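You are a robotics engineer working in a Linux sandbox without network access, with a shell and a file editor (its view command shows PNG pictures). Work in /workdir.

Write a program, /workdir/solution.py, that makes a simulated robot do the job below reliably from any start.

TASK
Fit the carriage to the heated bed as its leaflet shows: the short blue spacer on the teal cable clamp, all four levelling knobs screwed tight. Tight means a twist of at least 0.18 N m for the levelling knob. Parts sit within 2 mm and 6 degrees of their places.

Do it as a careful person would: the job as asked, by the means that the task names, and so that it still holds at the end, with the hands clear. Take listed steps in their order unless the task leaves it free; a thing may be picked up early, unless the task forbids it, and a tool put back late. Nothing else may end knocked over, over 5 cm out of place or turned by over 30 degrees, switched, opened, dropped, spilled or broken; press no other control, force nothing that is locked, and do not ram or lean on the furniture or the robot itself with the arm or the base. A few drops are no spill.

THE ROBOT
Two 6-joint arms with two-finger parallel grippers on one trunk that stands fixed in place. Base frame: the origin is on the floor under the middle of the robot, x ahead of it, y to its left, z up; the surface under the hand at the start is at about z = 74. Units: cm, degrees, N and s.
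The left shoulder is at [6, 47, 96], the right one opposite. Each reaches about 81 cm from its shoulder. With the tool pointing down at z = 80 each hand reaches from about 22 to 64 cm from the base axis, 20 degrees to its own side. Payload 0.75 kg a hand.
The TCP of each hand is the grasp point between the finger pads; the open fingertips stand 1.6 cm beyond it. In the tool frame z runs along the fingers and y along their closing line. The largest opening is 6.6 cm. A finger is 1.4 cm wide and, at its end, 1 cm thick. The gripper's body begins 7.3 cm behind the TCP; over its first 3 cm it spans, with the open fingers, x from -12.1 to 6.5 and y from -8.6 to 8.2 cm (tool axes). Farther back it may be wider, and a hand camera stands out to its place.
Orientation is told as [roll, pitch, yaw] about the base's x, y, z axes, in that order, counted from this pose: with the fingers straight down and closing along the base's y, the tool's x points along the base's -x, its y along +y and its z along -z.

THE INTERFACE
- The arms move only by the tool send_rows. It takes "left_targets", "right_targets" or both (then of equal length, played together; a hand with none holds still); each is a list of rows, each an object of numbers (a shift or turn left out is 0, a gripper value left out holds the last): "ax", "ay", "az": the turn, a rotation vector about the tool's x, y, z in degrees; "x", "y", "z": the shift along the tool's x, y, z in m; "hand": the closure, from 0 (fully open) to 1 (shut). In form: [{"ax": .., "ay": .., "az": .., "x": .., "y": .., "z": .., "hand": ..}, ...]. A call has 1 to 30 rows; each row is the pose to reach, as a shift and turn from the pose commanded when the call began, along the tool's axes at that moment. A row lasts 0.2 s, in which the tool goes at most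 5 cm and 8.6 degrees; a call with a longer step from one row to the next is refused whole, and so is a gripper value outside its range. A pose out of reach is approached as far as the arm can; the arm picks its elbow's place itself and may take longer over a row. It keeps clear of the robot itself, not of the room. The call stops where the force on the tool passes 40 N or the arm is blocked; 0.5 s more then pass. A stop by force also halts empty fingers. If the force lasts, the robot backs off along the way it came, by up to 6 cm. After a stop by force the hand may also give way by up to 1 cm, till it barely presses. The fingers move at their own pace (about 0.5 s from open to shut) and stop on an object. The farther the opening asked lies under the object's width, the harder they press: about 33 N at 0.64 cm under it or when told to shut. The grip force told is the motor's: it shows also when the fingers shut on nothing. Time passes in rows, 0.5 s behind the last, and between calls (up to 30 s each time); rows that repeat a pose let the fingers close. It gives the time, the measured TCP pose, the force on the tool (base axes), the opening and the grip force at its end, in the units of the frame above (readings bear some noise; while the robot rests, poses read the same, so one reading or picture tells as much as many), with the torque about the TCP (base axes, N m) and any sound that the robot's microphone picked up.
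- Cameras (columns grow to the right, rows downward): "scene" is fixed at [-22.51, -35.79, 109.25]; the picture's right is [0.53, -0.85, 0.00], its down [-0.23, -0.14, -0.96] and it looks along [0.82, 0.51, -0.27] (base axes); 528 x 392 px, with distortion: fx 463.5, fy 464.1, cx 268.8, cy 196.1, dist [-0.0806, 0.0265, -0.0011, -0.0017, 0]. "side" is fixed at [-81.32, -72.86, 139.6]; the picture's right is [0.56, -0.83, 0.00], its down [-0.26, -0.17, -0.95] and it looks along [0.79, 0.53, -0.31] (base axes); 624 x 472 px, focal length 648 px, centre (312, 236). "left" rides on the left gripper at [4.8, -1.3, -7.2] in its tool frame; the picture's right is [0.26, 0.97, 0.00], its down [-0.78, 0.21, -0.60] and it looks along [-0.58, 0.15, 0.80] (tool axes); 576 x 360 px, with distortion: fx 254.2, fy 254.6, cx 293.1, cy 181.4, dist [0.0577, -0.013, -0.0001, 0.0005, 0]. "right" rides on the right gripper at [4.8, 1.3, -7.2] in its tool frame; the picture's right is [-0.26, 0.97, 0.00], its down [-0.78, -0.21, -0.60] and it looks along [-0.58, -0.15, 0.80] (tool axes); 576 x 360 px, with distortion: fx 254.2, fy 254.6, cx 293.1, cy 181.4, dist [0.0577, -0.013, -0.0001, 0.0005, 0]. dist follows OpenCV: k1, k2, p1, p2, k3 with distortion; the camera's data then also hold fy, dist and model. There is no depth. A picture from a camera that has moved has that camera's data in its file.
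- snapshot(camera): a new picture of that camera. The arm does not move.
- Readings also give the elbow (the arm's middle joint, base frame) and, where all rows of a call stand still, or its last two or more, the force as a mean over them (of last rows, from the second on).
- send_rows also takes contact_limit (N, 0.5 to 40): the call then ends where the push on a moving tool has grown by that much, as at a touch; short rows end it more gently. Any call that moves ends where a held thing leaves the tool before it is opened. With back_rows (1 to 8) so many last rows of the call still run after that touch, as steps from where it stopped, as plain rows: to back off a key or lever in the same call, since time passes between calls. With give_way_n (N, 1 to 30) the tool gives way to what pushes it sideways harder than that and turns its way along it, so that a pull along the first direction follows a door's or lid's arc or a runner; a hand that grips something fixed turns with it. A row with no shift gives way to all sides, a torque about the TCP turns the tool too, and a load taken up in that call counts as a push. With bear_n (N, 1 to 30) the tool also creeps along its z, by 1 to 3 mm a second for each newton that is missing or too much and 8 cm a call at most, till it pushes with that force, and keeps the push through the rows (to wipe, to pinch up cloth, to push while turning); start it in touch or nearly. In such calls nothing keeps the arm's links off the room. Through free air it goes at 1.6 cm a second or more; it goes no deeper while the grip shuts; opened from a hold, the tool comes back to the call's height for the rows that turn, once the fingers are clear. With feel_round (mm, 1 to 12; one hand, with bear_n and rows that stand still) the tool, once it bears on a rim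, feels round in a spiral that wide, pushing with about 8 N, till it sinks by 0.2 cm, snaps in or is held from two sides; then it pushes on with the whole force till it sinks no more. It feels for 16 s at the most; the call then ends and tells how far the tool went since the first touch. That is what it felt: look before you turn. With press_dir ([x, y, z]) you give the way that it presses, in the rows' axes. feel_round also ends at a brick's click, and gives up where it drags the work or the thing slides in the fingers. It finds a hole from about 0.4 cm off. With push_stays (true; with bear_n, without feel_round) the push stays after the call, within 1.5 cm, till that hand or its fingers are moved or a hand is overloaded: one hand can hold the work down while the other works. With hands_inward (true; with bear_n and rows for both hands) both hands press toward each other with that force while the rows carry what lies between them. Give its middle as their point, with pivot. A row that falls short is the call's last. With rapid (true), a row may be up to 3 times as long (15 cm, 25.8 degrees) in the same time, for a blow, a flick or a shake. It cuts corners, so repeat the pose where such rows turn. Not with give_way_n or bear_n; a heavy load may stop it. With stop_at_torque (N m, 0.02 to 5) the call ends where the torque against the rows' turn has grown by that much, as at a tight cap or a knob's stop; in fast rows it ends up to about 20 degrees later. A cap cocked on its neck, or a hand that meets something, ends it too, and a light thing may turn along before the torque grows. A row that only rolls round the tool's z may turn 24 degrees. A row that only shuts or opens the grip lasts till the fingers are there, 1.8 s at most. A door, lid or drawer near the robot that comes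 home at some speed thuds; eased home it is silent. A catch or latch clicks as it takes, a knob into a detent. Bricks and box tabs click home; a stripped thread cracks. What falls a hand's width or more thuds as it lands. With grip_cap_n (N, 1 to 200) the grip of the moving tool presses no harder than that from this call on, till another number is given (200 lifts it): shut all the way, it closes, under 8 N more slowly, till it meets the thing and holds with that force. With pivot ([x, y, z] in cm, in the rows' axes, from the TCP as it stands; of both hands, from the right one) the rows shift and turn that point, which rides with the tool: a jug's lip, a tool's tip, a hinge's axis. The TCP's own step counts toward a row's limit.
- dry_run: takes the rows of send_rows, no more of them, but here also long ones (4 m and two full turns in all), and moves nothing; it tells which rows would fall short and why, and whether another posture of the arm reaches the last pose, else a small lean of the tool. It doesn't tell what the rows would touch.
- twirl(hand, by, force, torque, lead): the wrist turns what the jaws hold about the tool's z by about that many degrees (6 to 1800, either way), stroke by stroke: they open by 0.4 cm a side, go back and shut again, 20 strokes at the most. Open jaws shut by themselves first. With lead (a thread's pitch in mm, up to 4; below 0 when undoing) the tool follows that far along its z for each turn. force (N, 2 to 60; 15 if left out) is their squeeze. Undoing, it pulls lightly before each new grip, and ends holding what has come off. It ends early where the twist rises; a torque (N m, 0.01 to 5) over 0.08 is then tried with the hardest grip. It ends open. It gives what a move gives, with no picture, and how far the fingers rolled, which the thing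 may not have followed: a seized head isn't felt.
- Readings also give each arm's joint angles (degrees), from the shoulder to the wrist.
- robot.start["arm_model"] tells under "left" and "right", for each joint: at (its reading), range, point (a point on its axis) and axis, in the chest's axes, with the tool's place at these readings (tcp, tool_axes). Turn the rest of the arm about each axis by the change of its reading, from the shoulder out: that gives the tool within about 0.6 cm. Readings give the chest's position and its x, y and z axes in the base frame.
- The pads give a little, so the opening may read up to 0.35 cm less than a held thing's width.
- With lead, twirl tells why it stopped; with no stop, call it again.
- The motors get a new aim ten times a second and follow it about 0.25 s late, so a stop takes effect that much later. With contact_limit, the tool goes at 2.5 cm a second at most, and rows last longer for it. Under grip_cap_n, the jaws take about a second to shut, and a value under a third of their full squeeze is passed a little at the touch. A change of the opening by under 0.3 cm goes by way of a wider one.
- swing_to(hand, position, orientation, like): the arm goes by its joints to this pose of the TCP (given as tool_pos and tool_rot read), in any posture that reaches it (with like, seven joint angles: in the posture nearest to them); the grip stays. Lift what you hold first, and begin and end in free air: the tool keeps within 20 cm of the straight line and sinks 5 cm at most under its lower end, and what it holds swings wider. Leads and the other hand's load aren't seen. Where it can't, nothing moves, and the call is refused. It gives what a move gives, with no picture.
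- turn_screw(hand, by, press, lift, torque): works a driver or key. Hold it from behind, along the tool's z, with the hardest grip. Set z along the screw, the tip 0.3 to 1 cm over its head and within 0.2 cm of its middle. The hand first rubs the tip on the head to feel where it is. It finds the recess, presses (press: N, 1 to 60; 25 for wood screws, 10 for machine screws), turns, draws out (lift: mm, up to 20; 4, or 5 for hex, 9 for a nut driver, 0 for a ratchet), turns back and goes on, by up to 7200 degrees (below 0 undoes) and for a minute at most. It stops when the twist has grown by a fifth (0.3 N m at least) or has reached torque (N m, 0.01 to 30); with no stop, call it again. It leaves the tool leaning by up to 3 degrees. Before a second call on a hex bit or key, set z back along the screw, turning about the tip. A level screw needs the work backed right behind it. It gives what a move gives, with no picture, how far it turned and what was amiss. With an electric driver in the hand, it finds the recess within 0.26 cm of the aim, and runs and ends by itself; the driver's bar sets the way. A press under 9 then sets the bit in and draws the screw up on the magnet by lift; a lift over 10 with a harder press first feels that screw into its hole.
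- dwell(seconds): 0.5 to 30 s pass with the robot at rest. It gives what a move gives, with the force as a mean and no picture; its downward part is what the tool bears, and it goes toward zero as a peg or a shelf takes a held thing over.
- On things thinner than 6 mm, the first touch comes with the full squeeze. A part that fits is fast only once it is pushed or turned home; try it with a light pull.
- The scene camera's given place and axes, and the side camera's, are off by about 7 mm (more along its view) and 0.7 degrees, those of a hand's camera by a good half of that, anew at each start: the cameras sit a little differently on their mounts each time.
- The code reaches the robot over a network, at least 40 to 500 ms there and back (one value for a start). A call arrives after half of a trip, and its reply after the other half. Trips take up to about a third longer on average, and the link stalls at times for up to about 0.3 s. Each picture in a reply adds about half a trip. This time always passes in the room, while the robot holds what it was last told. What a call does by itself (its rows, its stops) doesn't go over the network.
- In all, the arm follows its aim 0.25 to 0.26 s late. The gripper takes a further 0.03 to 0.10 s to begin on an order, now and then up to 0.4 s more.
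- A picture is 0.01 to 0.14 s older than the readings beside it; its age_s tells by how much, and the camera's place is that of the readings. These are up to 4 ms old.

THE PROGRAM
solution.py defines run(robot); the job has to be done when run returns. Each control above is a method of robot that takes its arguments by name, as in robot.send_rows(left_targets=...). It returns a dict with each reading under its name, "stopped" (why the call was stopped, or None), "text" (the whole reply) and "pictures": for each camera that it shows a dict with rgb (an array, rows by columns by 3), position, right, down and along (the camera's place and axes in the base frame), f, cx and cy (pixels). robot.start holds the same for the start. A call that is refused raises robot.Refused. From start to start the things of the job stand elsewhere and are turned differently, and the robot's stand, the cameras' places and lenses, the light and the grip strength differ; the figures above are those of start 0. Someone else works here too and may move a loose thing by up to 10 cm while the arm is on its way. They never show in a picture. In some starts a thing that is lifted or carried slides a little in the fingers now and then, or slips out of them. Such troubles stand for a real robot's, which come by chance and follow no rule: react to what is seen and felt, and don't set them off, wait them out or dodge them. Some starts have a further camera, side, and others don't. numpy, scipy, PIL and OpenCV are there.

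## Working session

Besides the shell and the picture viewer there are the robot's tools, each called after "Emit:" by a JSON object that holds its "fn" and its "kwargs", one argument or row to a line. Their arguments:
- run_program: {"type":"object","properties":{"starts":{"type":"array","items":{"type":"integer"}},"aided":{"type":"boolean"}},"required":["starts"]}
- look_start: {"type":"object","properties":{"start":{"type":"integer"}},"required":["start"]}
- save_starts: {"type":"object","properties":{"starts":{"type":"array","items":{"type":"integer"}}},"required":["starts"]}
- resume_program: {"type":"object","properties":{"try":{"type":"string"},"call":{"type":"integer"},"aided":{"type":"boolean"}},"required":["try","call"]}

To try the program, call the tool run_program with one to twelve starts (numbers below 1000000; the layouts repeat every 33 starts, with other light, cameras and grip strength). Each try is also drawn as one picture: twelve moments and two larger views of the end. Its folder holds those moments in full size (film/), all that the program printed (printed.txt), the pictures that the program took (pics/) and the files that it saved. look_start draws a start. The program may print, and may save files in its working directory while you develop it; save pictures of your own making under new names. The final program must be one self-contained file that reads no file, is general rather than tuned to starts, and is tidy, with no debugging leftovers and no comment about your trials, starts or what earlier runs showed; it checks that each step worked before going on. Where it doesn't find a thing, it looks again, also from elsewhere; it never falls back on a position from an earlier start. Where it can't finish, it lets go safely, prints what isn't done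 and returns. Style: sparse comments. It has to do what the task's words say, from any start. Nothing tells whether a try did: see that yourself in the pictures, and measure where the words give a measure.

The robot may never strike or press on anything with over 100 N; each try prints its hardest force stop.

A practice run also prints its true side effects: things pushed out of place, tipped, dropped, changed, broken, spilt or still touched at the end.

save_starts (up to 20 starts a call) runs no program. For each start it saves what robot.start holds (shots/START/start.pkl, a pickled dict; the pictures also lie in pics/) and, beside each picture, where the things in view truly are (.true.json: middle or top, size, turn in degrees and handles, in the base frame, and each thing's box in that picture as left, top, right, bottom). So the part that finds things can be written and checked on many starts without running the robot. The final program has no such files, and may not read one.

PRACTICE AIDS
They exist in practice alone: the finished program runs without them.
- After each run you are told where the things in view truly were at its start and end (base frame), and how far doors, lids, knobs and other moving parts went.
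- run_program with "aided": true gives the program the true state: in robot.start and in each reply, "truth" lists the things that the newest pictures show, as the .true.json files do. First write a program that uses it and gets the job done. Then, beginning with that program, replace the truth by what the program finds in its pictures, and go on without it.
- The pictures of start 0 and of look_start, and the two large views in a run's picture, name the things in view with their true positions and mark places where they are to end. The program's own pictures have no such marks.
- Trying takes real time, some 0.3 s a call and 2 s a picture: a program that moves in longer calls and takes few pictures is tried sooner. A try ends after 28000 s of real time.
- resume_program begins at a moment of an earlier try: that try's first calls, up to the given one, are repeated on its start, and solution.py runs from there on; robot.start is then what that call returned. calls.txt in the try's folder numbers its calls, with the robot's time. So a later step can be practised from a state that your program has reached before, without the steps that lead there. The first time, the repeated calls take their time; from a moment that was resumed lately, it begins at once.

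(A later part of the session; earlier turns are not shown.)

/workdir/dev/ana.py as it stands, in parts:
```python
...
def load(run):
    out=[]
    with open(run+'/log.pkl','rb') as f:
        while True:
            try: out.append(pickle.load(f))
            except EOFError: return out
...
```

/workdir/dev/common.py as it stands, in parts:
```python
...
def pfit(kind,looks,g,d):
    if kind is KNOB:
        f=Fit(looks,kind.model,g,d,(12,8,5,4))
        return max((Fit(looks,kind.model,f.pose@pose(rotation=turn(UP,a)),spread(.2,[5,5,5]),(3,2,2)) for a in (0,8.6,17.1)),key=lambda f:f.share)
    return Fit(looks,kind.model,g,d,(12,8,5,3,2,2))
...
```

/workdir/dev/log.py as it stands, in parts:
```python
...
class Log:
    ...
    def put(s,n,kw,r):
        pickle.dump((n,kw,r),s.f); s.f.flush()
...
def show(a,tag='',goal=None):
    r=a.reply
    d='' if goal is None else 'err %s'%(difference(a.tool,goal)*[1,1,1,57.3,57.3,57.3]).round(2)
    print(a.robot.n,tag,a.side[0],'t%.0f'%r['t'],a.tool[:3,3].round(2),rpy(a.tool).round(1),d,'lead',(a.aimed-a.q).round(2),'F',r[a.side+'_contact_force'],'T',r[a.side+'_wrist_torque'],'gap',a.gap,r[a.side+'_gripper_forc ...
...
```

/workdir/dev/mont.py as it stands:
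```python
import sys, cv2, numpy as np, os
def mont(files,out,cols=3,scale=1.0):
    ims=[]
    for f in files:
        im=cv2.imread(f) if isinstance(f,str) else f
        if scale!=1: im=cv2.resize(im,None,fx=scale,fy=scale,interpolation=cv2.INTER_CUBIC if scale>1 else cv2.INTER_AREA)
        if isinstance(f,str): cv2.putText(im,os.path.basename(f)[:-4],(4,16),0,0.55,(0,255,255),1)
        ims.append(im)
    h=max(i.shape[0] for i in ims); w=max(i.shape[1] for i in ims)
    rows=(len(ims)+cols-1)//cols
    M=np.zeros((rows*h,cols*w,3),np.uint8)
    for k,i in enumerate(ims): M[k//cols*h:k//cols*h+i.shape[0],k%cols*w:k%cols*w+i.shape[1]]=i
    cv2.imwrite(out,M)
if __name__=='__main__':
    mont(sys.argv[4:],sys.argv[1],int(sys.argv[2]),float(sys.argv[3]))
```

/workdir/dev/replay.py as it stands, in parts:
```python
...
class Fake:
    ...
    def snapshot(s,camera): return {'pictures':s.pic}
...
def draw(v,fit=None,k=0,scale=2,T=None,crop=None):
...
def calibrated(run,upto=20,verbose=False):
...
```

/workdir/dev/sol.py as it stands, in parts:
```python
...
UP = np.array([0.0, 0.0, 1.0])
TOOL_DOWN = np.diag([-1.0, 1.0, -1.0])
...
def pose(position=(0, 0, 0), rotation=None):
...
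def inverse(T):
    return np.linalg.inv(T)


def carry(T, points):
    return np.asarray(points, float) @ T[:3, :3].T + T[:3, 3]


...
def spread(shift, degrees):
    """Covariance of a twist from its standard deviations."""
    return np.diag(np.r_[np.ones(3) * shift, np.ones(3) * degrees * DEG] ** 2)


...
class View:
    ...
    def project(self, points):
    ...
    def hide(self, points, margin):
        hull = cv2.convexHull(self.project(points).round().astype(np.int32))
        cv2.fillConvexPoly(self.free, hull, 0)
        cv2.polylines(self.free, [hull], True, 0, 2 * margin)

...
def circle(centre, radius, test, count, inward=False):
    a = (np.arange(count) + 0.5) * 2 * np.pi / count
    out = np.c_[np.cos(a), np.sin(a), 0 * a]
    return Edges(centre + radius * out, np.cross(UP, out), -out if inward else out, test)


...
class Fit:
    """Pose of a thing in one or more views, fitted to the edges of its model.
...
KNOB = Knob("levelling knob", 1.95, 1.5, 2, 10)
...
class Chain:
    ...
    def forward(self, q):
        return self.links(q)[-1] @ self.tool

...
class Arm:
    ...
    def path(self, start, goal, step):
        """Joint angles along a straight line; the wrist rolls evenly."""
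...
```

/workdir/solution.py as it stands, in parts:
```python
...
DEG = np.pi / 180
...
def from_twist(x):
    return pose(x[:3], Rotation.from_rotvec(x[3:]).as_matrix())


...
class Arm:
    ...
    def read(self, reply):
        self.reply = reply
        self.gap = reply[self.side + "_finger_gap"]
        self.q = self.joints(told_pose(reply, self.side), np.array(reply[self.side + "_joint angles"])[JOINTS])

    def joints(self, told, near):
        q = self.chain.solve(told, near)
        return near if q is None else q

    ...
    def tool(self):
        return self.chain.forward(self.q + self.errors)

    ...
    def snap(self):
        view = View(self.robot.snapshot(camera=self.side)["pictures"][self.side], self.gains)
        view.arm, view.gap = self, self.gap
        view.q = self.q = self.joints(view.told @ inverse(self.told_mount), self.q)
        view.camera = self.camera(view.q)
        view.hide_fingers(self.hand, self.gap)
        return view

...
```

```bash
cd /workdir; cat dev/build.py dev/log.py dev/common.py dev/exp5.py dev/replay.py
```

```text
import sys,glob,os
os.chdir('/workdir')
text=''.join(open(f).read() for f in sorted(glob.glob('src/*.py')))
open('dev/sol.py','w').write(text)
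for f in sys.argv[1:]:
    text+='\n\n'+open(f).read()
open('solution.py','w').write(text)
compile(text,'solution.py','exec'); print(len(text.split('\n')),'lines')
import pickle, time
np.set_printoptions(suppress=True,precision=2,linewidth=200)
class Log:
    def __init__(s,robot):
        s.r=robot; s.start=robot.start; s.Refused=robot.Refused; s.f=open('log.pkl','wb'); s.n=0; s.put('start',{},robot.start)
    def put(s,n,kw,r):
        pickle.dump((n,kw,r),s.f); s.f.flush()
    def __getattr__(s,n):
        def f(**kw):
            r=getattr(s.r,n)(**kw); s.put(n,kw,r); s.n+=1; return r
        return f
def extra(r): return [x for x in r['text'].split('\n') if not x.startswith(('left_','right_','chest','t:')) and 'allow a turn' not in x]
def rpy(T): return Rotation.from_matrix(T[:3,:3]@TOOL_DOWN).as_euler('xyz',degrees=True)
def show(a,tag='',goal=None):
    r=a.reply
    d='' if goal is None else 'err %s'%(difference(a.tool,goal)*[1,1,1,57.3,57.3,57.3]).round(2)
    print(a.robot.n,tag,a.side[0],'t%.0f'%r['t'],a.tool[:3,3].round(2),rpy(a.tool).round(1),d,'lead',(a.aimed-a.q).round(2),'F',r[a.side+'_contact_force'],'T',r[a.side+'_wrist_torque'],'gap',a.gap,r[a.side+'_gripper_force'],r['stopped'] or '',extra(r) or '')
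def down(p,yaw=0): return pose(p,turn(UP,yaw)@TOOL_DOWN)
def calibrate(rig,arms):
    L,R=rig.arms
    R.move(down((33,-27,100))); vs=[]
    for A in arms:
        s=1 if A is L else -1
        A.move(A.viewpoint(np.array([45,4,75.]) if rig.bed is None else rig.bed[:3,3],0,10,20),rest=2)
        v=A.snap(); vs.append(v); print('cam',rig.adjust_camera(v),rig.locate(v),rig.fit.hits,rig.fit.share)
        for aside,back,h in ((60,9,12),(-60,9,12),(0,8,10)):
            A.move(A.viewpoint(rig.bed[:3,3],aside,back,h),rest=2); v=A.snap(); vs.append(v); ok=rig.refine(v); print(A.side,ok,rig.fit.hits,round(rig.fit.share,2),A.errors,rig.bed[:3,3])
        if len(arms)>1: A.move(down((33,27*s,100)))
    print(rig.relearn(vs),[A.errors for A in arms],rig.bed[:3,3])
def pfit(kind,looks,g,d):
    if kind is KNOB:
        f=Fit(looks,kind.model,g,d,(12,8,5,4))
        return max((Fit(looks,kind.model,f.pose@pose(rotation=turn(UP,a)),spread(.2,[5,5,5]),(3,2,2)) for a in (0,8.6,17.1)),key=lambda f:f.share)
    return Fit(looks,kind.model,g,d,(12,8,5,3,2,2))
def world(vs): return [(v,inverse(v.camera)) for v in vs]
def tpick(rig,A,kind,xy,x0,yaw=0):
    p=np.r_[xy,75.1-.3+kind.height/2]+rig.off
    A.move(A.viewpoint(p,-60,4,9),gap=6.6,rest=2); v1=A.snap()
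    A.move(upright(p+x0*level(yaw)+6*UP,yaw),gap=2*kind.radius+1.8,rest=2); v2=A.snap()
    f=pfit(kind,world([v1,v2]),pose(p),spread(.5,[5,5,1])); print('part',f.pose[:3,3]-rig.off,f.pose[:3,2],f.hits,f.share)
    g=upright(f.pose[:3,3]+x0*level(yaw)+(1.9-kind.height/2)*UP,yaw)
    print('above',A.approach(shifted(g,2.0*UP)))
    print('at',A.approach(g,2.0,free=False))
    A.fingers(0); show(A,'shut',g); held=inverse(A.tool)@f.pose
    A.move(shifted(g,7*UP),step=1.5,rest=2); v=A.snap()
    held[1,3]=0
    h=pfit(kind,[(v,A.hand)],held,spread([.2,.2,.1],[4,4,1])); print('held',held[:3,3],h.pose[:3,3],h.pose[:3,2],h.hits,h.share)
    return h.pose
def seat(held,place,yaw,height):
    """tool pose putting the held part's foot at place"""
    R=turn(UP,yaw)@TOOL_DOWN; R=swing(R@held[:3,2],UP)@R
    return pose(place+height/2*UP-R@held[:3,3],R)
def run(robot):
    robot=Log(robot); rig=Rig(robot); L,R=rig.arms
    calibrate(rig,[L]); rig.off=rig.bed[:3,3]-(46.5,5.5,75.1)
    held=tpick(rig,L,TALL,(52,18.9),0.35)
    def tip(): return carry(rig.bed,(-6,7.2,3.05))
    def goal(h,k): return seat(held,tip()+h*UP,0,k.height)
    L.move(goal(3,TALL),rest=2); v=L.snap(); print(rig.refine(v),rig.fit.hits)
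    print(L.approach(goal(.4,TALL))); v=L.snap(); print(rig.refine(v),rig.fit.hits)
    print(L.approach(goal(.4,TALL))); L.snap()
    print(L.approach(goal(-.7,TALL),1.2,free=False)); show(L,'in',goal(-.7,TALL)); L.snap()
    g=goal(-2.9,TALL); L.move(g,step=.4); show(L,'dn',g); L.snap()
    L.fingers(3); L.move(shifted(g,6*UP),step=1); rig.loosen(.3,1); v=L.snap(); print(rig.refine(v),rig.bed[:3,3])
    held=tpick(rig,L,KNOB,(36.2,35.1),0)
    L.move(goal(3,KNOB),rest=2); v=L.snap(); print(rig.refine(v),rig.fit.hits)
    print(L.approach(goal(.4,KNOB))); v=L.snap(); print(rig.refine(v),rig.fit.hits)
    print(L.approach(goal(.4,KNOB))); L.snap()
    g=goal(0,KNOB)
    print(L.approach(goal(-.4,KNOB),1.0,free=False)); show(L,'on',g); L.snap()
    pickle.dump((rig.bed,rig.doubt,[(a.errors,a.hand,a.gains) for a in rig.arms],held),open('cal.pkl','wb'))
    for k in range(3):
        L.read(robot.twirl(hand='left',by=720,lead=0.7)); show(L,'twirl',g); L.snap()
import sys; sys.path.insert(0,'/workdir/dev')
from sol import *
import pickle, time
from ana import load
from mont import mont
np.set_printoptions(suppress=True,precision=2,linewidth=200)
class Fake:
    Refused=Exception
    def __init__(s,start): s.start=start; s.pic=start['pictures']
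    def snapshot(s,camera): return {'pictures':s.pic}
def views(run):
    L=load(run); rb=Fake(L[0][2]); rig=Rig(rb)
    for i,(n,kw,r) in enumerate(L[1:]):
        if 'left_tool_pos' in r:
            for a in rig.arms: a.read(r)
        if n=='snapshot' and kw['camera'] in('left','right'):
            a=getattr(rig,kw['camera']); rb.pic=r['pictures']; q=a.q.copy(); v=a.snap(); v.n=i+1; v.truth=r.get('truth'); v.dq=v.q-q; v.age=rb.pic[a.side]['age_s']
            yield rig,v
def draw(v,fit=None,k=0,scale=2,T=None,crop=None):
    im=cv2.resize(np.uint8(np.clip(v.rgb,0,255))[:,:,::-1],None,fx=scale,fy=scale,interpolation=cv2.INTER_CUBIC).copy()
    if fit is not None:
        pts,found,normal,good=fit.marks[k]
        uv=v.project(carry(fit.pose if T is None else T,pts)); e=np.abs(((found-uv)*normal).sum(1))
        for u,g,x in zip(uv,good,e):
            cv2.circle(im,tuple(np.int32((u+.5)*scale)),1,(0,255,0) if g and x<1 else (255,0,255) if g else (255,0,0),-1)
    if crop is not None:
        c,r=crop; x,y=np.int32(np.array(c)*scale); r*=scale
        im=cv2.copyMakeBorder(im,r,r,r,r,0)[y:y+2*r,x:x+2*r]
    return im
def calibrated(run,upto=20,verbose=False):
    done=set(); V=[]; first=[]
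    for rig,v in views(run):
        a=v.arm
        if v.n<upto:
            if a.side not in done: rig.adjust_camera(v); done.add(a.side); ok=rig.locate(v)
            else: ok=rig.refine(v)
            first.append(v)
        elif first:
            rig.relearn(first); first=[]
        V.append(v)
    for v in V: v.camera=v.arm.camera(v.q)
    if verbose: print([(i,v.n,v.arm.side[0]) for i,v in enumerate(V)],rig.bed[:3,3],heading(rig.bed[:3,0]),[a.errors for a in rig.arms])
    return rig,V
```

```bash
cd /workdir; cat runs/011_start0/printed.txt; cat runs/011_start0/calls.txt | tail -20; ls runs/011_start0 runs/011_start0/pics; cat shots/0/pics/*scene.true.json | head -150
```

```text
cam True True 230 0.9274193548387096
left True 415 0.95 [ 0.45  0.01 -0.07  2.52 -0.75  5.41] [46.01  4.46 75.1 ]
left True 321 0.84 [ 0.41  0.16 -0.35  2.75 -0.71  4.94] [45.98  4.2  75.1 ]
left True 411 0.98 [ 0.15  0.37 -0.84  2.75 -0.33  4.8 ] [46.17  4.33 75.21]
4 [array([ 0.12,  0.47, -1.09,  2.74, -0.18,  4.63])] [46.21  4.3  75.27]
part [52.23 18.91 75.47] [-0.   -0.01  1.  ] 132 0.9428571428571428
above [-0.05 -0.   -0.24  0.01  0.01 -0.  ]
at [ 0.03 -0.06  0.23 -0.01 -0.01  0.  ]
16 shut l t37 [52.32 17.67 76.83] [-0.4 -0.4  0.1] err [ 0.02 -0.04  0.19 -0.4  -0.35  0.1 ] lead [ 0.1   0.32  0.53 -0.   -0.44  0.2 ] F [-5.1, 5.0, 4.8] T [-0.06, -0.23, -0.02] gap 1.48 32.7  
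held [0.38 0.   1.18] [0.4  0.01 1.19] [ 0.01 -0.04 -1.  ] 30 0.9090909090909091
True 141
[ 0.04  0.01  0.15 -0.01 -0.01 -0.  ]
True 112
[-0.02  0.03  0.04  0.   -0.   -0.  ]
[ 0.1   0.01  0.33  0.   -0.   -0.  ]
25 in l t55 [40.76 11.65 79.96] [-1.9  0.3 -0.1] err [ 0.1   0.01  0.33  0.14 -0.06 -0.08] lead [ 0.05  0.46  0.94  0.56 -1.05  0.12] F [-0.9, 0.3, 10.3] T [0.26, 0.27, -0.05] gap 1.48 32.9  
27 dn l t58 [40.75 11.59 78.58] [-2.1  0.2 -0. ] err [ 0.09 -0.05  1.15 -0.03 -0.17  0.  ] lead [-0.09  1.44  0.9   0.51 -1.77 -0.04] F [-5.6, 4.6, 20.0] T [0.36, 0.31, -0.06] gap 1.48 33.0  
True [46.28  4.33 75.18]
part [36.86 35.43 75.33] [-0.07  0.05  1.  ] 157 0.7548076923076923
above [-0.02 -0.15  0.13 -0.01 -0.   -0.  ]
at [-0.11 -0.07  0.04 -0.    0.01  0.01]
38 shut l t81 [36.49 34.1  76.62] [-0.4  0.3  0.2] err [-0.09 -0.13 -0.03 -0.36  0.3   0.24] lead [-0.05  0.4   0.5  -0.65 -0.4   0.69] F [-0.1, -1.1, 3.4] T [0.12, 0.14, -0.05] gap 3.77 33.3  
held [-0.09  0.    1.12] [0.08 0.01 0.95] [ 0.02  0.02 -1.  ] 64 0.8311688311688312
True 163
[ 0.14  0.19 -0.08  0.   -0.    0.  ]
True 145
[ 0.04  0.1  -0.    0.   -0.   -0.  ]
[-0.    0.05  0.12 -0.    0.    0.  ]
47 on l t99 [40.41 11.59 79.72] [1.4 1.1 0. ] err [-0.    0.05 -0.28 -0.04  0.01  0.02] lead [ 0.15  0.67  0.24  0.32 -0.29  0.18] F [1.3, -0.1, 9.1] T [-0.08, 0.29, -0.01] gap 3.72 31.5  
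49 twirl l t167 [40.41 11.61 77.22] [ -1.9  -1.7 169.2] err [ -0.01   0.07  -2.78   3.66  -5.26 169.07] lead [ -0.03  -2.42   0.65   0.92   1.71 190.53] F [2.8, -2.5, 2.0] T [0.22, 0.16, -0.01] gap 6.58 0.0  ['fingers rolled: 264.0', 'strokes: 5']
51 twirl l t235 [40.52 11.48 77.15] [  -4.7   -0.1 -168.1] err [   0.11   -0.07   -2.85   -2.72    8.67 -167.84] lead [ -0.74  -3.78   3.1    2.86  -0.97 166.15] F [1.6, -0.8, 1.8] T [0.14, 0.22, 0.01] gap 3.75 12.3 the arm has no room for the strokes ['fingers rolled: 53.0', 'strokes: 3', 'stopped: the arm has no room for the strokes']
53 twirl l t306 [40.96 10.95 78.06] [ -3.9  -1.1 162.1] err [  0.54  -0.59  -1.94   1.94  -7.93 161.89] lead [ -1.    -3.25   4.13   3.44  -1.33 195.51] F [3.1, -3.7, 0.3] T [0.21, 0.05, 0.0] gap 6.6 0.0  ['fingers rolled: 151.0', 'strokes: 4']
35 71.5 s snapshot
36 75.4 s send_rows
37 79.5 s send_rows
38 81.2 s send_rows
39 83.5 s send_rows
40 83.9 s snapshot
41 87.1 s send_rows
42 87.5 s snapshot
43 91.2 s send_rows
44 91.6 s snapshot
45 95.3 s send_rows
46 95.7 s snapshot
47 99.4 s send_rows
48 99.8 s snapshot
49 166.6 s twirl
50 167.0 s snapshot
51 235.3 s twirl
52 235.7 s snapshot
53 306.0 s twirl
54 306.4 s snapshot
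runs/011_start0:
cal.pkl
calls.txt
film
film.png
log.pkl
pics
printed.txt
solution.py

runs/011_start0/pics:
000_left.json
000_left.png
000_right.json
000_right.png
000_scene.json
000_scene.png
000_side.json
000_side.png
004_left.json
004_left.png
006_left.json
006_left.png
009_left.json
009_left.png
012_left.json
012_left.png
015_left.json
015_left.png
017_left.json
017_left.png
024_left.json
024_left.png
027_left.json
027_left.png
029_left.json
029_left.png
032_left.json
032_left.png
034_left.json
034_left.png
037_left.json
037_left.png
040_left.json
040_left.png
043_left.json
043_left.png
045_left.json
045_left.png
052_left.json
052_left.png
055_left.json
055_left.png
057_left.json
057_left.png
060_left.json
060_left.png
062_left.json
062_left.png
065_left.json
065_left.png
068_left.json
068_left.png
071_left.json
071_left.png
{"time_s": 0.0, "things": [{"name": "tall spacer", "centre": [64.5, 18.8, 75.7], "size": [1.6, 1.6, 1.8], "yaw": 18.0, "tilt": 0, "foot_top_z": [74.8, 76.6], "box": [268, 213, 275, 222]}, {"name": "tall spacer", "centre": [59.0, 7.3, 75.7], "size": [1.6, 1.6, 1.8], "yaw": 90.0, "tilt": 0, "foot_top_z": [74.8, 76.6], "box": [300, 228, 308, 239]}, {"name": "tall spacer", "centre": [52.0, 18.9, 75.7], "size": [1.6, 1.6, 1.8], "yaw": 91.0, "tilt": 0, "foot_top_z": [74.8, 76.6], "box": [236, 228, 243, 238]}, {"name": "short spacer", "centre": [55.0, 29.6, 75.4], "size": [1.6, 1.6, 1.2], "yaw": -34.0, "tilt": 0, "foot_top_z": [74.8, 76.0], "box": [205, 218, 212, 226]}, {"name": "bed carriage", "centre": [40.6, -15.4, 76.7], "size": [16.6, 14.2, 2.2], "yaw": 117.0, "tilt": 6, "foot_top_z": [74.5, 78.9], "box": [323, 270, 446, 326]}, {"name": "levelling knob", "centre": [48.8, 38.3, 75.5], "size": [3.9, 3.9, 1.5], "yaw": 53.0, "tilt": 0, "foot_top_z": [74.8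, 76.3], "box": [152, 216, 171, 227]}, {"name": "levelling knob", "centre": [57.0, 35.1, 75.5], "size": [3.9, 3.9, 1.5], "yaw": -138.0, "tilt": 0, "foot_top_z": [74.8, 76.3], "box": [188, 210, 204, 219]}, {"name": "levelling knob", "centre": [70.0, 32.5, 74.8], "size": [3.9, 3.9, 1.5], "yaw": -86.0, "tilt": 0, "foot_top_z": [74.0, 75.5], "box": [230, 201, 245, 211]}, {"name": "levelling knob", "centre": [36.2, 35.1, 75.5], "size": [3.9, 3.9, 1.5], "yaw": -125.0, "tilt": 0, "foot_top_z": [74.8, 76.3], "box": [117, 235, 138, 247]}, {"name": "heated bed", "centre": [46.9, 5.5, 76.5], "size": [18.0, 18.8, 3.4], "yaw": -90.0, "tilt": 0, "foot_top_z": [74.8, 78.1], "box": [213, 227, 346, 290]}, {"name": "heated bed kit board", "centre": [49.0, 5.5, 74.9], "size": [70.0, 32.0, 1.8], "yaw": -90.0, "tilt": 0, "foot_top_z": [74.0, 75.8], "box": [98, 206, 496, 359]}]}
```

View /workdir/start0/pics/000_scene.png

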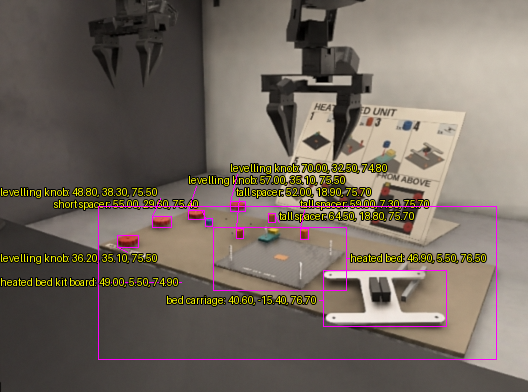

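```bash
cd /workdir; cat >> dev/log.py <<'EOF'
class Replay(Log):
    """answers the first calls from an earlier run's log, then goes live"""
    def __init__(s,robot,run,upto):
        s.old=[]; f=open('/workdir/runs/%s/log.pkl'%run,'rb')
        for i in range(upto+1): s.old.append(pickle.load(f))
        s.r=robot; s.start=s.old[0][2]; s.Refused=robot.Refused; s.f=open('log.pkl','wb'); s.n=0; s.put('start',{},s.start); s.upto=upto
    def __getattr__(s,n):
        def f(**kw):
            if s.n<s.upto: n0,kw,r=s.old[s.n+1]; assert n0==n,(n0,n,s.n)
            else: r=getattr(s.r,n)(**kw)
            s.put(n,kw,r); s.n+=1; return r
        return f
EOF
python3 - <<'EOF'
t=open('/workdir/dev/exp5.py').read()
t=t.replace("robot=Log(robot);","print(list(robot.start)); robot=Replay(robot,'011_start0',47);")
t=t[:t.index("show(L,'on',g)")]+'''show(L,'on',g)
    def truth():
        r=robot.snapshot(camera='scene'); print('   ',[(t['name'][:6],t['centre'],t['yaw'],t['tilt']) for t in r.get('truth',[]) if t['name']=='heated bed' or (t['name']=='levelling knob' and t['centre'][2]>76.5)])
    def roll(deg,down=0,**kw):
        n=int(abs(deg)/23.5)+1
        rows=[dict(az=deg*k/n,z=down*k/n/100) for k in range(1,n+1)]
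        L.read(robot.send_rows(left_targets=rows,**kw))
        L.aim=L.aim@from_twist(np.r_[0,0,down,0,0,deg*DEG]); L.aimed=L.joints(L.aim,L.q)
    def grip(gap):
        L.read(robot.send_rows(left_targets=[dict(hand=float(1-gap/6.6))]*2))
    print(L.q,L.chain.axes[5],L.chain.tool[:3,2],L.chain.points[5],L.chain.tool[:3,3])
    s=np.sign(L.chain.axes[5]@L.chain.tool[:3,2])
    truth()
    try: roll(160-s*L.q[5],0.02,stop_at_torque=.15); dn=0.065
    except robot.Refused as e: print(e); roll(160-s*L.q[5],stop_at_torque=.15); dn=0
    show(L,'roll',g); print(L.q); truth(); L.snap()
    for k in range(16):
        grip(4.9); show(L,'open',g)
        roll(-160-s*L.q[5]); 
        grip(0); show(L,'shut',g)
        roll(160-s*L.q[5],dn,stop_at_torque=.15); show(L,'roll',g); print(L.q)
        if k%3==0 or L.reply['stopped']: truth(); L.snap()
        if L.reply['stopped']: break
'''
open('/workdir/dev/exp6.py','w').write(t)
EOF
python3 dev/build.py dev/log.py dev/common.py dev/exp6.py; diff <(head -892 runs/011_start0/solution.py) <(head -892 solution.py) && echo same
```

```text
1003 lines
same
```

Emit:
{"fn": "resume_program", "kwargs": {
  "try": "011_start0",
  "call": 47,
  "aided": true
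}}

```text
start 0: the program ran to its end; ended at 302 s after 80 calls; force stops 0; side effects: hb spacer2 is still touched; picture: runs/012_start0/film.png
truly, at the start (base frame, cm): tall spacer middle [64.5, 18.8, 75.7], turned 18.0 degrees; tall spacer middle [59.0, 7.3, 75.7], turned 90.0 degrees; tall spacer middle [52.0, 18.9, 75.7], turned 91.0 degrees; short spacer middle [55.0, 29.6, 75.4], turned -34.0 degrees; bed carriage middle [40.6, -15.4, 76.7], turned 117.0 degrees; levelling knob middle [48.8, 38.3, 75.5], turned 53.0 degrees; levelling knob middle [57.0, 35.1, 75.5], turned -138.0 degrees; levelling knob middle [70.0, 32.5, 74.8], turned -86.0 degrees; levelling knob middle [36.2, 35.1, 75.5], turned -125.0 degrees; heated bed middle [46.9, 5.5, 76.5], turned -90.0 degrees; heated bed kit board middle [49.0, 5.5, 74.9], turned -90.0 degrees
truly, at the end (base frame, cm): tall spacer middle [64.5, 18.8, 75.7], turned 18.0 degrees; tall spacer middle [59.0, 7.3, 75.7], turned 90.0 degrees; tall spacer middle [40.4, 12.8, 76.3], turned 43.0 degrees; short spacer middle [55.0, 29.6, 75.4], turned -34.0 degrees; bed carriage middle [40.6, -15.4, 76.7], turned 117.0 degrees; levelling knob middle [48.8, 38.3, 75.5], turned 53.0 degrees; levelling knob middle [57.0, 35.1, 75.5], turned -138.0 degrees; levelling knob middle [70.0, 32.5, 74.8], turned -86.0 degrees; levelling knob middle [44.7, 11.8, 76.0], turned 31.0 degrees; heated bed middle [46.8, 5.6, 76.5], turned -90.0 degrees; heated bed kit board middle [49.0, 5.5, 74.9], turned -90.0 degrees; heated bed leaflet middle [82.8, 3.5, 87.3], turned -102.0 degrees
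.23] [  0.4  -2.2 118.6] err [ -0.13   0.14  -1.77   2.86  -3.05 118.58] lead [ 0.06 -0.17  0.32  0.36 -0.06 -0.29] F [-0.2, 1.6, 2.9] T [0.08, 0.02, -0.01] gap 1.48 33.1  
111 roll l t265 [40.31 11.63 78.26] [ -1.   -1.9 159. ] err [ -0.11   0.09  -1.74   3.6   -4.05 158.95] lead [ 0.09 -0.1   0.4   0.22 -0.1  -0.73] F [0.0, -0.8, 2.0] T [0.08, 0.03, -0.06] gap 1.48 33.1  
[  45.79   42.06   80.47   -2.85   60.44 -159.54]
    [('heated', [46.8, 5.6, 76.5], -90.0, 0)]
114 open l t268 [40.3  11.61 78.22] [ -0.9  -2.  158.4] err [ -0.12   0.07  -1.78   3.71  -3.95 158.35] lead [ 0.1  -0.17  0.46  0.11 -0.12 -0.06] F [2.6, -3.3, 0.6] T [0.23, 0.16, 0.0] gap 4.88 0.1  
116 shut l t273 [40.25 11.64 78.17] [  0.5  -2.2 118.4] err [ -0.17   0.09  -1.83   2.92  -2.96 118.39] lead [ 0.02 -0.2   0.39  0.27 -0.12 -0.03] F [-0.6, 0.3, 2.9] T [0.1, -0.03, 0.0] gap 1.49 32.9  
117 roll l t278 [40.33 11.68 78.19] [ -1.2  -1.8 159.3] err [ -0.09   0.14  -1.81   3.42  -4.29 159.16] lead [ 0.05 -0.07  0.34  0.46 -0.05 -0.84] F [-2.2, 1.4, 1.7] T [-0.11, -0.17, -0.03] gap 1.48 33.1  
[  45.82   42.1    80.55   -3.1    60.3  -159.17]
118 open l t280 [40.32 11.67 78.14] [ -1.1  -1.8 158.6] err [ -0.1    0.13  -1.86   3.37  -4.16 158.47] lead [ 0.05 -0.09  0.26  0.4   0.11 -0.11] F [2.9, -2.7, 1.7] T [0.24, 0.12, -0.01] gap 4.87 0.0  
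120 shut l t285 [40.26 11.74 78.11] [  0.5  -2.4 118.3] err [ -0.16   0.19  -1.89   3.1   -3.1  118.28] lead [ 0.07 -0.2   0.4   0.35 -0.31  0.03] F [-0.6, 0.7, 2.2] T [0.06, -0.01, -0.06] gap 1.47 32.7  
121 roll l t291 [40.29 11.65 78.14] [ -1.1  -1.8 159.7] err [ -0.13   0.11  -1.86   3.5   -4.16 159.56] lead [ 0.03 -0.04  0.31  0.33 -0.04 -1.13] F [1.3, -1.9, 5.8] T [0.14, 0.16, 0.08] gap 1.47 32.4  
[  45.83   42.13   80.59   -2.97   60.21 -158.82]
122 open l t292 [40.33 11.6  78.12] [ -1.   -1.7 158.7] err [ -0.09   0.06  -1.88   3.29  -3.98 158.58] lead [ 0.03 -0.07  0.32  0.32  0.15 -0.14] F [-1.1, 1.0, 1.3] T [-0.16, -0.21, -0.04] gap 4.88 0.0  
124 shut l t297 [40.25 11.69 77.99] [  0.5  -2.1 118.5] err [ -0.16   0.15  -2.01   2.81  -2.9  118.41] lead [ 0.07 -0.15  0.18  0.23  0.13 -0.06] F [-2.0, 1.1, 1.6] T [0.1, -0.01, 0.01] gap 1.47 33.1  
125 roll l t301 [40.19 11.69 78.03] [ -1.2  -2.1 159.2] err [ -0.23   0.14  -1.97   3.81  -4.41 159.04] lead [-0.03 -0.11  0.33  0.34 -0.29 -0.77] F [0.6, -0.7, 1.6] T [0.2, 0.23, -0.01] gap 1.47 33.1  
[  45.89   42.26   80.6    -2.98   60.37 -159.26]
    [('heated', [46.8, 5.6, 76.5], -90.0, 0)]
```

```bash
cd /workdir; sed -n '18,60p' runs/012_start0/printed.txt | cut -c1-260; tail -30 runs/012_start0/calls.txt | head -8
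```

```text
27 dn l t58 [40.75 11.59 78.58] [-2.1  0.2 -0. ] err [ 0.09 -0.05  1.15 -0.03 -0.17  0.  ] lead [-0.09  1.44  0.9   0.51 -1.77 -0.04] F [-5.6, 4.6, 20.0] T [0.36, 0.31, -0.06] gap 1.48 33.0  
True [46.28  4.33 75.18]
part [36.86 35.43 75.33] [-0.07  0.05  1.  ] 157 0.7548076923076923
above [-0.02 -0.15  0.13 -0.01 -0.   -0.  ]
at [-0.11 -0.07  0.04 -0.    0.01  0.01]
38 shut l t81 [36.49 34.1  76.62] [-0.4  0.3  0.2] err [-0.09 -0.13 -0.03 -0.36  0.3   0.24] lead [-0.05  0.4   0.5  -0.65 -0.4   0.69] F [-0.1, -1.1, 3.4] T [0.12, 0.14, -0.05] gap 3.77 33.3  
held [-0.09  0.    1.12] [0.08 0.01 0.95] [ 0.02  0.02 -1.  ] 64 0.8311688311688312
True 163
[ 0.14  0.19 -0.08  0.   -0.    0.  ]
True 145
[ 0.04  0.1  -0.    0.   -0.   -0.  ]
[-0.    0.05  0.12 -0.    0.    0.  ]
47 on l t99 [40.41 11.59 79.72] [1.4 1.1 0. ] err [-0.    0.05 -0.28 -0.04  0.01  0.02] lead [ 0.15  0.67  0.24  0.32 -0.29  0.18] F [1.3, -0.1, 9.1] T [-0.08, 0.29, -0.01] gap 3.72 31.5  
[45.76 40.45 80.33 -2.87 61.83 41.42] [ 0.01 -0.    1.  ] [-0.01  0.   -1.  ] [ 34.18  28.34 116.95] [ 34.11  28.37 107.45]
    [('levell', [40.9, 12.6, 78.9], -126.0, 3), ('heated', [46.9, 5.5, 76.5], -90.0, 0)]
49 roll l t104 [40.32 11.29 79.97] [ -0.5  -1.4 159.7] err [ -0.1   -0.25  -0.03   3.05  -3.24 159.62] lead [-0.05  0.82  0.53 -0.04 -0.48 -0.92] F [-2.3, -1.1, 10.2] T [0.13, 0.23, 0.06] gap 3.76 32.6  
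[  45.96   40.32   80.04   -2.57   61.93 -158.86]
    [('levell', [40.4, 12.4, 78.9], 33.0, 3), ('heated', [46.9, 5.5, 76.5], -90.0, 0)]
52 open l t106 [40.24 11.43 79.46] [ -0.7  -1.9 158.8] err [ -0.18  -0.11  -0.54   3.55  -3.7  158.7 ] lead [-0.03  0.27  0.47  0.04 -0.37 -0.03] F [-0.7, -0.8, 3.0] T [0.13, 0.16, 0.06] gap 4.87 0.1  
54 shut l t112 [40.27 11.55 79.19] [  0.5  -2.1 118.3] err [ -0.15   0.01  -0.81   2.82  -2.86 118.24] lead [ 0.03 -0.02  0.42  0.23 -0.23  0.16] F [-2.3, 2.6, 4.2] T [0.04, -0.04, -0.05] gap 0.29 32.6  
55 roll l t118 [40.3  11.55 79.16] [ -0.9  -2.  159.4] err [ -0.12   0.01  -0.84   3.67  -4.02 159.3 ] lead [ 0.07 -0.02  0.49  0.19 -0.29 -0.66] F [-2.4, 2.6, 2.1] T [-0.08, -0.14, 0.07] gap 0.33 32.3  
[  45.84   41.22   80.1    -2.79   61.66 -159.16]
    [('heated', [46.9, 5.5, 76.5], -90.0, 0)]
58 open l t120 [40.33 11.63 79.13] [ -1.   -1.8 158.9] err [ -0.08   0.09  -0.87   3.44  -4.12 158.81] lead [ 0.09  0.07  0.27  0.37 -0.08 -0.23] F [3.4, -2.7, 2.2] T [0.18, 0.23, 0.03] gap 4.9 0.1  
60 shut l t126 [40.27 11.58 79.05] [  0.4  -2.2 118.1] err [ -0.15   0.04  -0.95   2.83  -3.03 118.04] lead [-0.   -0.09  0.4   0.38 -0.2   0.05] F [0.4, 0.3, 3.8] T [0.11, 0.19, 0.0] gap 0.29 32.6  
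61 roll l t133 [40.31 11.58 79.02] [ -1.   -1.9 159.5] err [ -0.11   0.04  -0.98   3.51  -4.13 159.41] lead [ 0.05 -0.03  0.38  0.33 -0.11 -0.97] F [1.4, -0.2, 4.0] T [-0.01, 0.04, 0.18] gap 0.32 32.9  
[  45.86   41.3    80.24   -2.94   61.39 -158.96]
62 open l t135 [40.26 11.6  79.02] [ -1.1  -2.  158.7] err [ -0.16   0.06  -0.98   3.69  -4.2  158.6 ] lead [ 0.03 -0.04  0.39  0.3  -0.26 -0.16] F [-3.9, 4.5, 1.1] T [-0.18, -0.21, -0.01] gap 4.89 0.0  
64 shut l t140 [40.25 11.57 78.98] [  0.4  -2.2 118.4] err [ -0.17   0.03  -1.02   2.86  -3.03 118.34] lead [-0.03 -0.1   0.4   0.36 -0.21 -0.2 ] F [-0.7, 0.1, 5.1] T [0.12, 0.21, 0.08] gap 0.3 32.8  
65 roll l t144 [40.23 11.64 78.98] [ -1.2  -2.1 159.2] err [ -0.19   0.1   -1.02   3.85  -4.37 159.08] lead [ 0.02 -0.03  0.41  0.33 -0.45 -0.93] F [0.4, -0.5, 3.0] T [0.17, 0.13, 0.1] gap 0.3 33.3  
[  45.88   41.36   80.23   -2.94   61.64 -159.25]
66 open l t145 [40.22 11.62 78.97] [ -1.1  -2.2 158.3] err [ -0.2    0.08  -1.03   3.92  -4.27 158.18] lead [ 0.03 -0.07  0.46  0.24 -0.48  0.03] F [-1.5, 1.8, 2.0] T [0.18, 0.1, -0.02] gap 4.92 0.0  
68 shut l t150 [40.23 11.66 78.86] [  0.4  -2.3 118.5] err [ -0.19   0.12  -1.14   2.96  -3.1  118.44] lead [ 0.01 -0.09  0.26  0.4  -0.16 -0.1 ] F [0.1, 0.2, 2.9] T [0.03, 0.09, -0.04] gap 0.29 32.9  
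69 roll l t156 [40.23 11.66 78.87] [ -1.3  -2.2 159.2] err [ -0.19   0.12  -1.13   3.95  -4.55 159.07] lead [ 0.01 -0.14  0.52  0.4  -0.58 -0.86] F [-6.0, 6.6, 3.5] T [-0.17, -0.14, 0.07] gap 0.29 33.0  
[  45.89   41.53   80.15   -3.01   61.68 -159.22]
    [('heated', [46.9, 5.6, 76.5], -90.0, 0)]
72 open l t158 [40.22 11.65 78.86] [ -1.2  -2.2 158.5] err [ -0.2    0.11  -1.14   3.9   -4.41 158.38] lead [ 0.01 -0.11  0.44  0.34 -0.46 -0.13] F [-0.3, 0.5, 2.0] T [0.23, 0.1, 0.02] gap 4.81 0.1  
74 shut l t164 [40.23 11.62 78.81] [  0.4  -2.4 118.1] err [ -0.19   0.08  -1.19   3.03  -3.18 118.04] lead [-0.04 -0.17  0.45  0.46 -0.35  0.06] F [0.2, 0.2, 3.7] T [0.06, 0.09, 0.01] gap 0.3 32.7  
75 roll l t168 [40.18 11.63 78.77] [ -1.2  -2.1 159.1] err [ -0.24   0.09  -1.23   3.83  -4.38 159.  ] lead [-0.04 -0.08  0.32  0.34 -0.31 -0.64] F [-4.8, 5.8, 1.8] T [-0.22, -0.19, 0.07] gap 0.32 33.4  
[  45.93   41.53   80.36   -2.95   61.33 -159.28]
76 open l t170 [40.2  11.63 78.77] [ -1.   -2.2 158.5] err [ -0.21   0.09  -1.23   3.97  -4.14 158.4 ] lead [ 0.06 -0.1   0.38  0.13 -0.34  0.16] F [-1.3, 1.8, 1.5] T [0.18, 0.05, -0.02] gap 4.91 0.0  
78 shut l t175 [40.25 11.65 78.73] [  0.5  -2.3 118.5] err [ -0.16   0.11  -1.27   3.03  -3.01 118.45] lead [ 0.05 -0.16  0.39  0.3  -0.26  0.13] F [-0.5, 1.5, 1.6] T [0.15, -0.16, -0.03] gap 0.31 33.4  
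79 roll l t181 [40.28 11.62 78.69] [ -1.1  -2.  159.6] err [ -0.13   0.08  -1.31   3.65  -4.18 159.52] lead [ 0.06 -0.11  0.36  0.29 -0.11 -0.96] F [2.8, -2.9, 6.8] T [0.01, 0.2, 0.11] gap 0.31 32.7  
98 229.4 s snapshot
99 229.9 s snapshot
100 231.6 s send_rows
101 235.3 s send_rows
102 236.8 s send_rows
103 240.8 s send_rows
104 242.3 s send_rows
105 246.1 s send_rows
```

View /workdir/runs/012_start0/film.png

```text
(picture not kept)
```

```bash
cd /workdir; cat dev/ana.py | head -20; cat > tmp/k1.py <<'EOF'
import sys; sys.path.insert(0,'/workdir/dev')
from replay import *
exec(open('/workdir/dev/common.py').read())
rig,V=calibrated('012_start0',upto=11,verbose=True)
ims=[]
for v in V:
    if v.n<40 or v.n>52: continue
    A=v.arm
    h=pfit(KNOB,[(v,A.hand)],pose((0,0,1.05),TOOL_DOWN),spread([.2,.2,.2],[4,4,1]))
    T=inverse(v.camera)@rig.bed
    v.hide(carry(A.hand@h.pose,np.r_[circle(.75*UP,2,None,20).points,circle(-.75*UP,2,None,20).points]),3)
    f=Fit([(v,np.eye(4))],rig.model,T,spread(.5,2),(8,5,3,2,2))
    rel=inverse(f.pose)@A.hand@h.pose
    tool=inverse(f.pose)@A.hand
    est=inverse(rig.bed)@A.chain.forward(v.q+A.errors)
    print(v.n,'held',h.pose[:3,3],h.pose[:3,2],h.hits,'bed',f.hits,round(f.share,2),'knob-screw',rel[:3,3]-(-6,7.2,3.05),rel[:3,2],'tool',tool[:3,3]-(-6,7.2,3.05),tool[:3,2],'kin',est[:3,3]-(-6,7.2,3.05),est[:3,2], 'sd',np.sqrt(np.diag(f.doubt))*[1,1,1,57,57,57])
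    im=draw(v,f); 
    pts,found,normal,good=h.marks[0]
    for u,g in zip(v.project(carry(A.hand@h.pose,pts)),good): cv2.circle(im,tuple(np.int32((u+.5)*2)),1,(255,255,0),-1)
    ims.append(im)
cv2.imwrite('tmp/o.png',np.vstack([np.hstack(ims[-4:-2]),np.hstack(ims[-2:])]))
EOF
python3 tmp/k1.py
```

```text
import numpy as np, cv2, pickle, sys
from scipy.spatial.transform import Rotation as Rot
np.set_printoptions(suppress=True,precision=2,linewidth=200)
sys.path.insert(0,'/workdir/dev')
from mont import mont
R0=np.diag([-1.,1.,-1.])
def rpy2R(r): return Rot.from_euler('xyz',r,degrees=True).as_matrix()@R0
def R2rpy(R): return Rot.from_matrix(R@R0).as_euler('xyz',degrees=True)
def load(run):
    out=[]
    with open(run+'/log.pkl','rb') as f:
        while True:
            try: out.append(pickle.load(f))
            except EOFError: return out
def shots(run):
    last=None; out=[]
    for i,(n,kw,r) in enumerate(load(run)):
        if 'left_tool_pos' in r: last=r
        if n=='snapshot':
            c=kw['camera']; out.append(dict(i=i,cam=c,pic=r['pictures'][c],read=last,truth=r.get('truth')))Traceback (most recent call last):
  File "/workdir/tmp/k1.py", line 4, in <module>
    rig,V=calibrated('012_start0',upto=11,verbose=True)
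          ~~~~~~~~~~^^^^^^^^^^^^^^^^^^^^^^^^^^^^^^^^^^^
  File "/workdir/dev/replay.py", line 32, in calibrated
    for rig,v in views(run):
                 ~~~~~^^^^^
  File "/workdir/dev/replay.py", line 12, in views
    L=load(run); rb=Fake(L[0][2]); rig=Rig(rb)
  File "/workdir/dev/ana.py", line 11, in load
    with open(run+'/log.pkl','rb') as f:
         ~~~~^^^^^^^^^^^^^^^^^^^^^
FileNotFoundError: [Errno 2] No such file or directory: '012_start0/log.pkl'
```

View /workdir/tmp/o.png

```text
The path /workdir/tmp/o.png does not exist. Please provide a valid path.
```

```bash
cd /workdir; sed -i "s#'012_start0'#'runs/012_start0'#" tmp/k1.py; python3 tmp/k1.py
```

```text
[(0, 3, 'l'), (1, 5, 'l'), (2, 7, 'l'), (3, 9, 'l'), (4, 11, 'l'), (5, 13, 'l'), (6, 18, 'l'), (7, 20, 'l'), (8, 22, 'l'), (9, 24, 'l'), (10, 26, 'l'), (11, 28, 'l'), (12, 31, 'l'), (13, 33, 'l'), (14, 35, 'l'), (15, 40, 'l'), (16, 42, 'l'), (17, 44, 'l'), (18, 46, 'l'), (19, 51, 'l'), (20, 57, 'l'), (21, 71, 'l'), (22, 85, 'l'), (23, 99, 'l'), (24, 113, 'l'), (25, 127, 'l')] [46.21  4.3  75.27] -0.24966917357845803 [array([ 0.12,  0.47, -1.09,  2.74, -0.18,  4.63]), array([0., 0., 0., 0., 0., 0.])]
40 held [ 0.1  -0.01  0.92] [ 0.01  0.02 -1.  ] 64 bed 0 0.0 knob-screw [-3.61 22.59  4.8 ] [-0.02  0.03  1.  ] tool [-3.52 22.61  5.72] [ 0.01 -0.   -1.  ] kin [-3.52 22.61  5.72] [ 0.01 -0.   -1.  ] sd [0.5  0.5  0.5  1.99 1.99 1.99]
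42 held [ 0.09 -0.02  0.92] [ 0.02  0.03 -1.  ] 63 bed 124 0.73 knob-screw [-0.25  0.26  2.65] [-0.06  0.01  1.  ] tool [-0.2   0.26  3.57] [ 0.04  0.02 -1.  ] kin [0.27 0.01 4.48] [-0.02  0.03 -1.  ] sd [0.02 0.01 0.02 0.43 0.27 0.11]
44 held [ 0.08 -0.02  0.92] [ 0.02  0.03 -1.  ] 67 bed 118 0.75 knob-screw [0.05 0.35 0.26] [-0.05  0.01  1.  ] tool [0.1  0.35 1.18] [ 0.03  0.02 -1.  ] kin [0.37 0.14 2.01] [-0.02  0.03 -1.  ] sd [0.02 0.01 0.03 0.49 0.25 0.11]
46 held [ 0.09 -0.02  0.91] [ 0.02  0.03 -1.  ] 68 bed 127 0.79 knob-screw [-0.07  0.23  0.37] [-0.05  0.    1.  ] tool [-0.01  0.23  1.28] [ 0.03  0.02 -1.  ] kin [0.27 0.03 2.08] [-0.02  0.03 -1.  ] sd [0.02 0.01 0.03 0.48 0.25 0.11]
51 held [0.02 0.   0.95] [ 0.01 -0.02 -1.  ] 66 bed 95 0.88 knob-screw [-0.15 -0.28  0.74] [0.04 0.   1.  ] tool [-0.14 -0.29  1.7 ] [-0.02  0.02 -1.  ] kin [-0.01 -0.18  1.69] [-0.02  0.02 -1.  ] sd [0.05 0.02 0.06 0.26 0.81 0.29]
```

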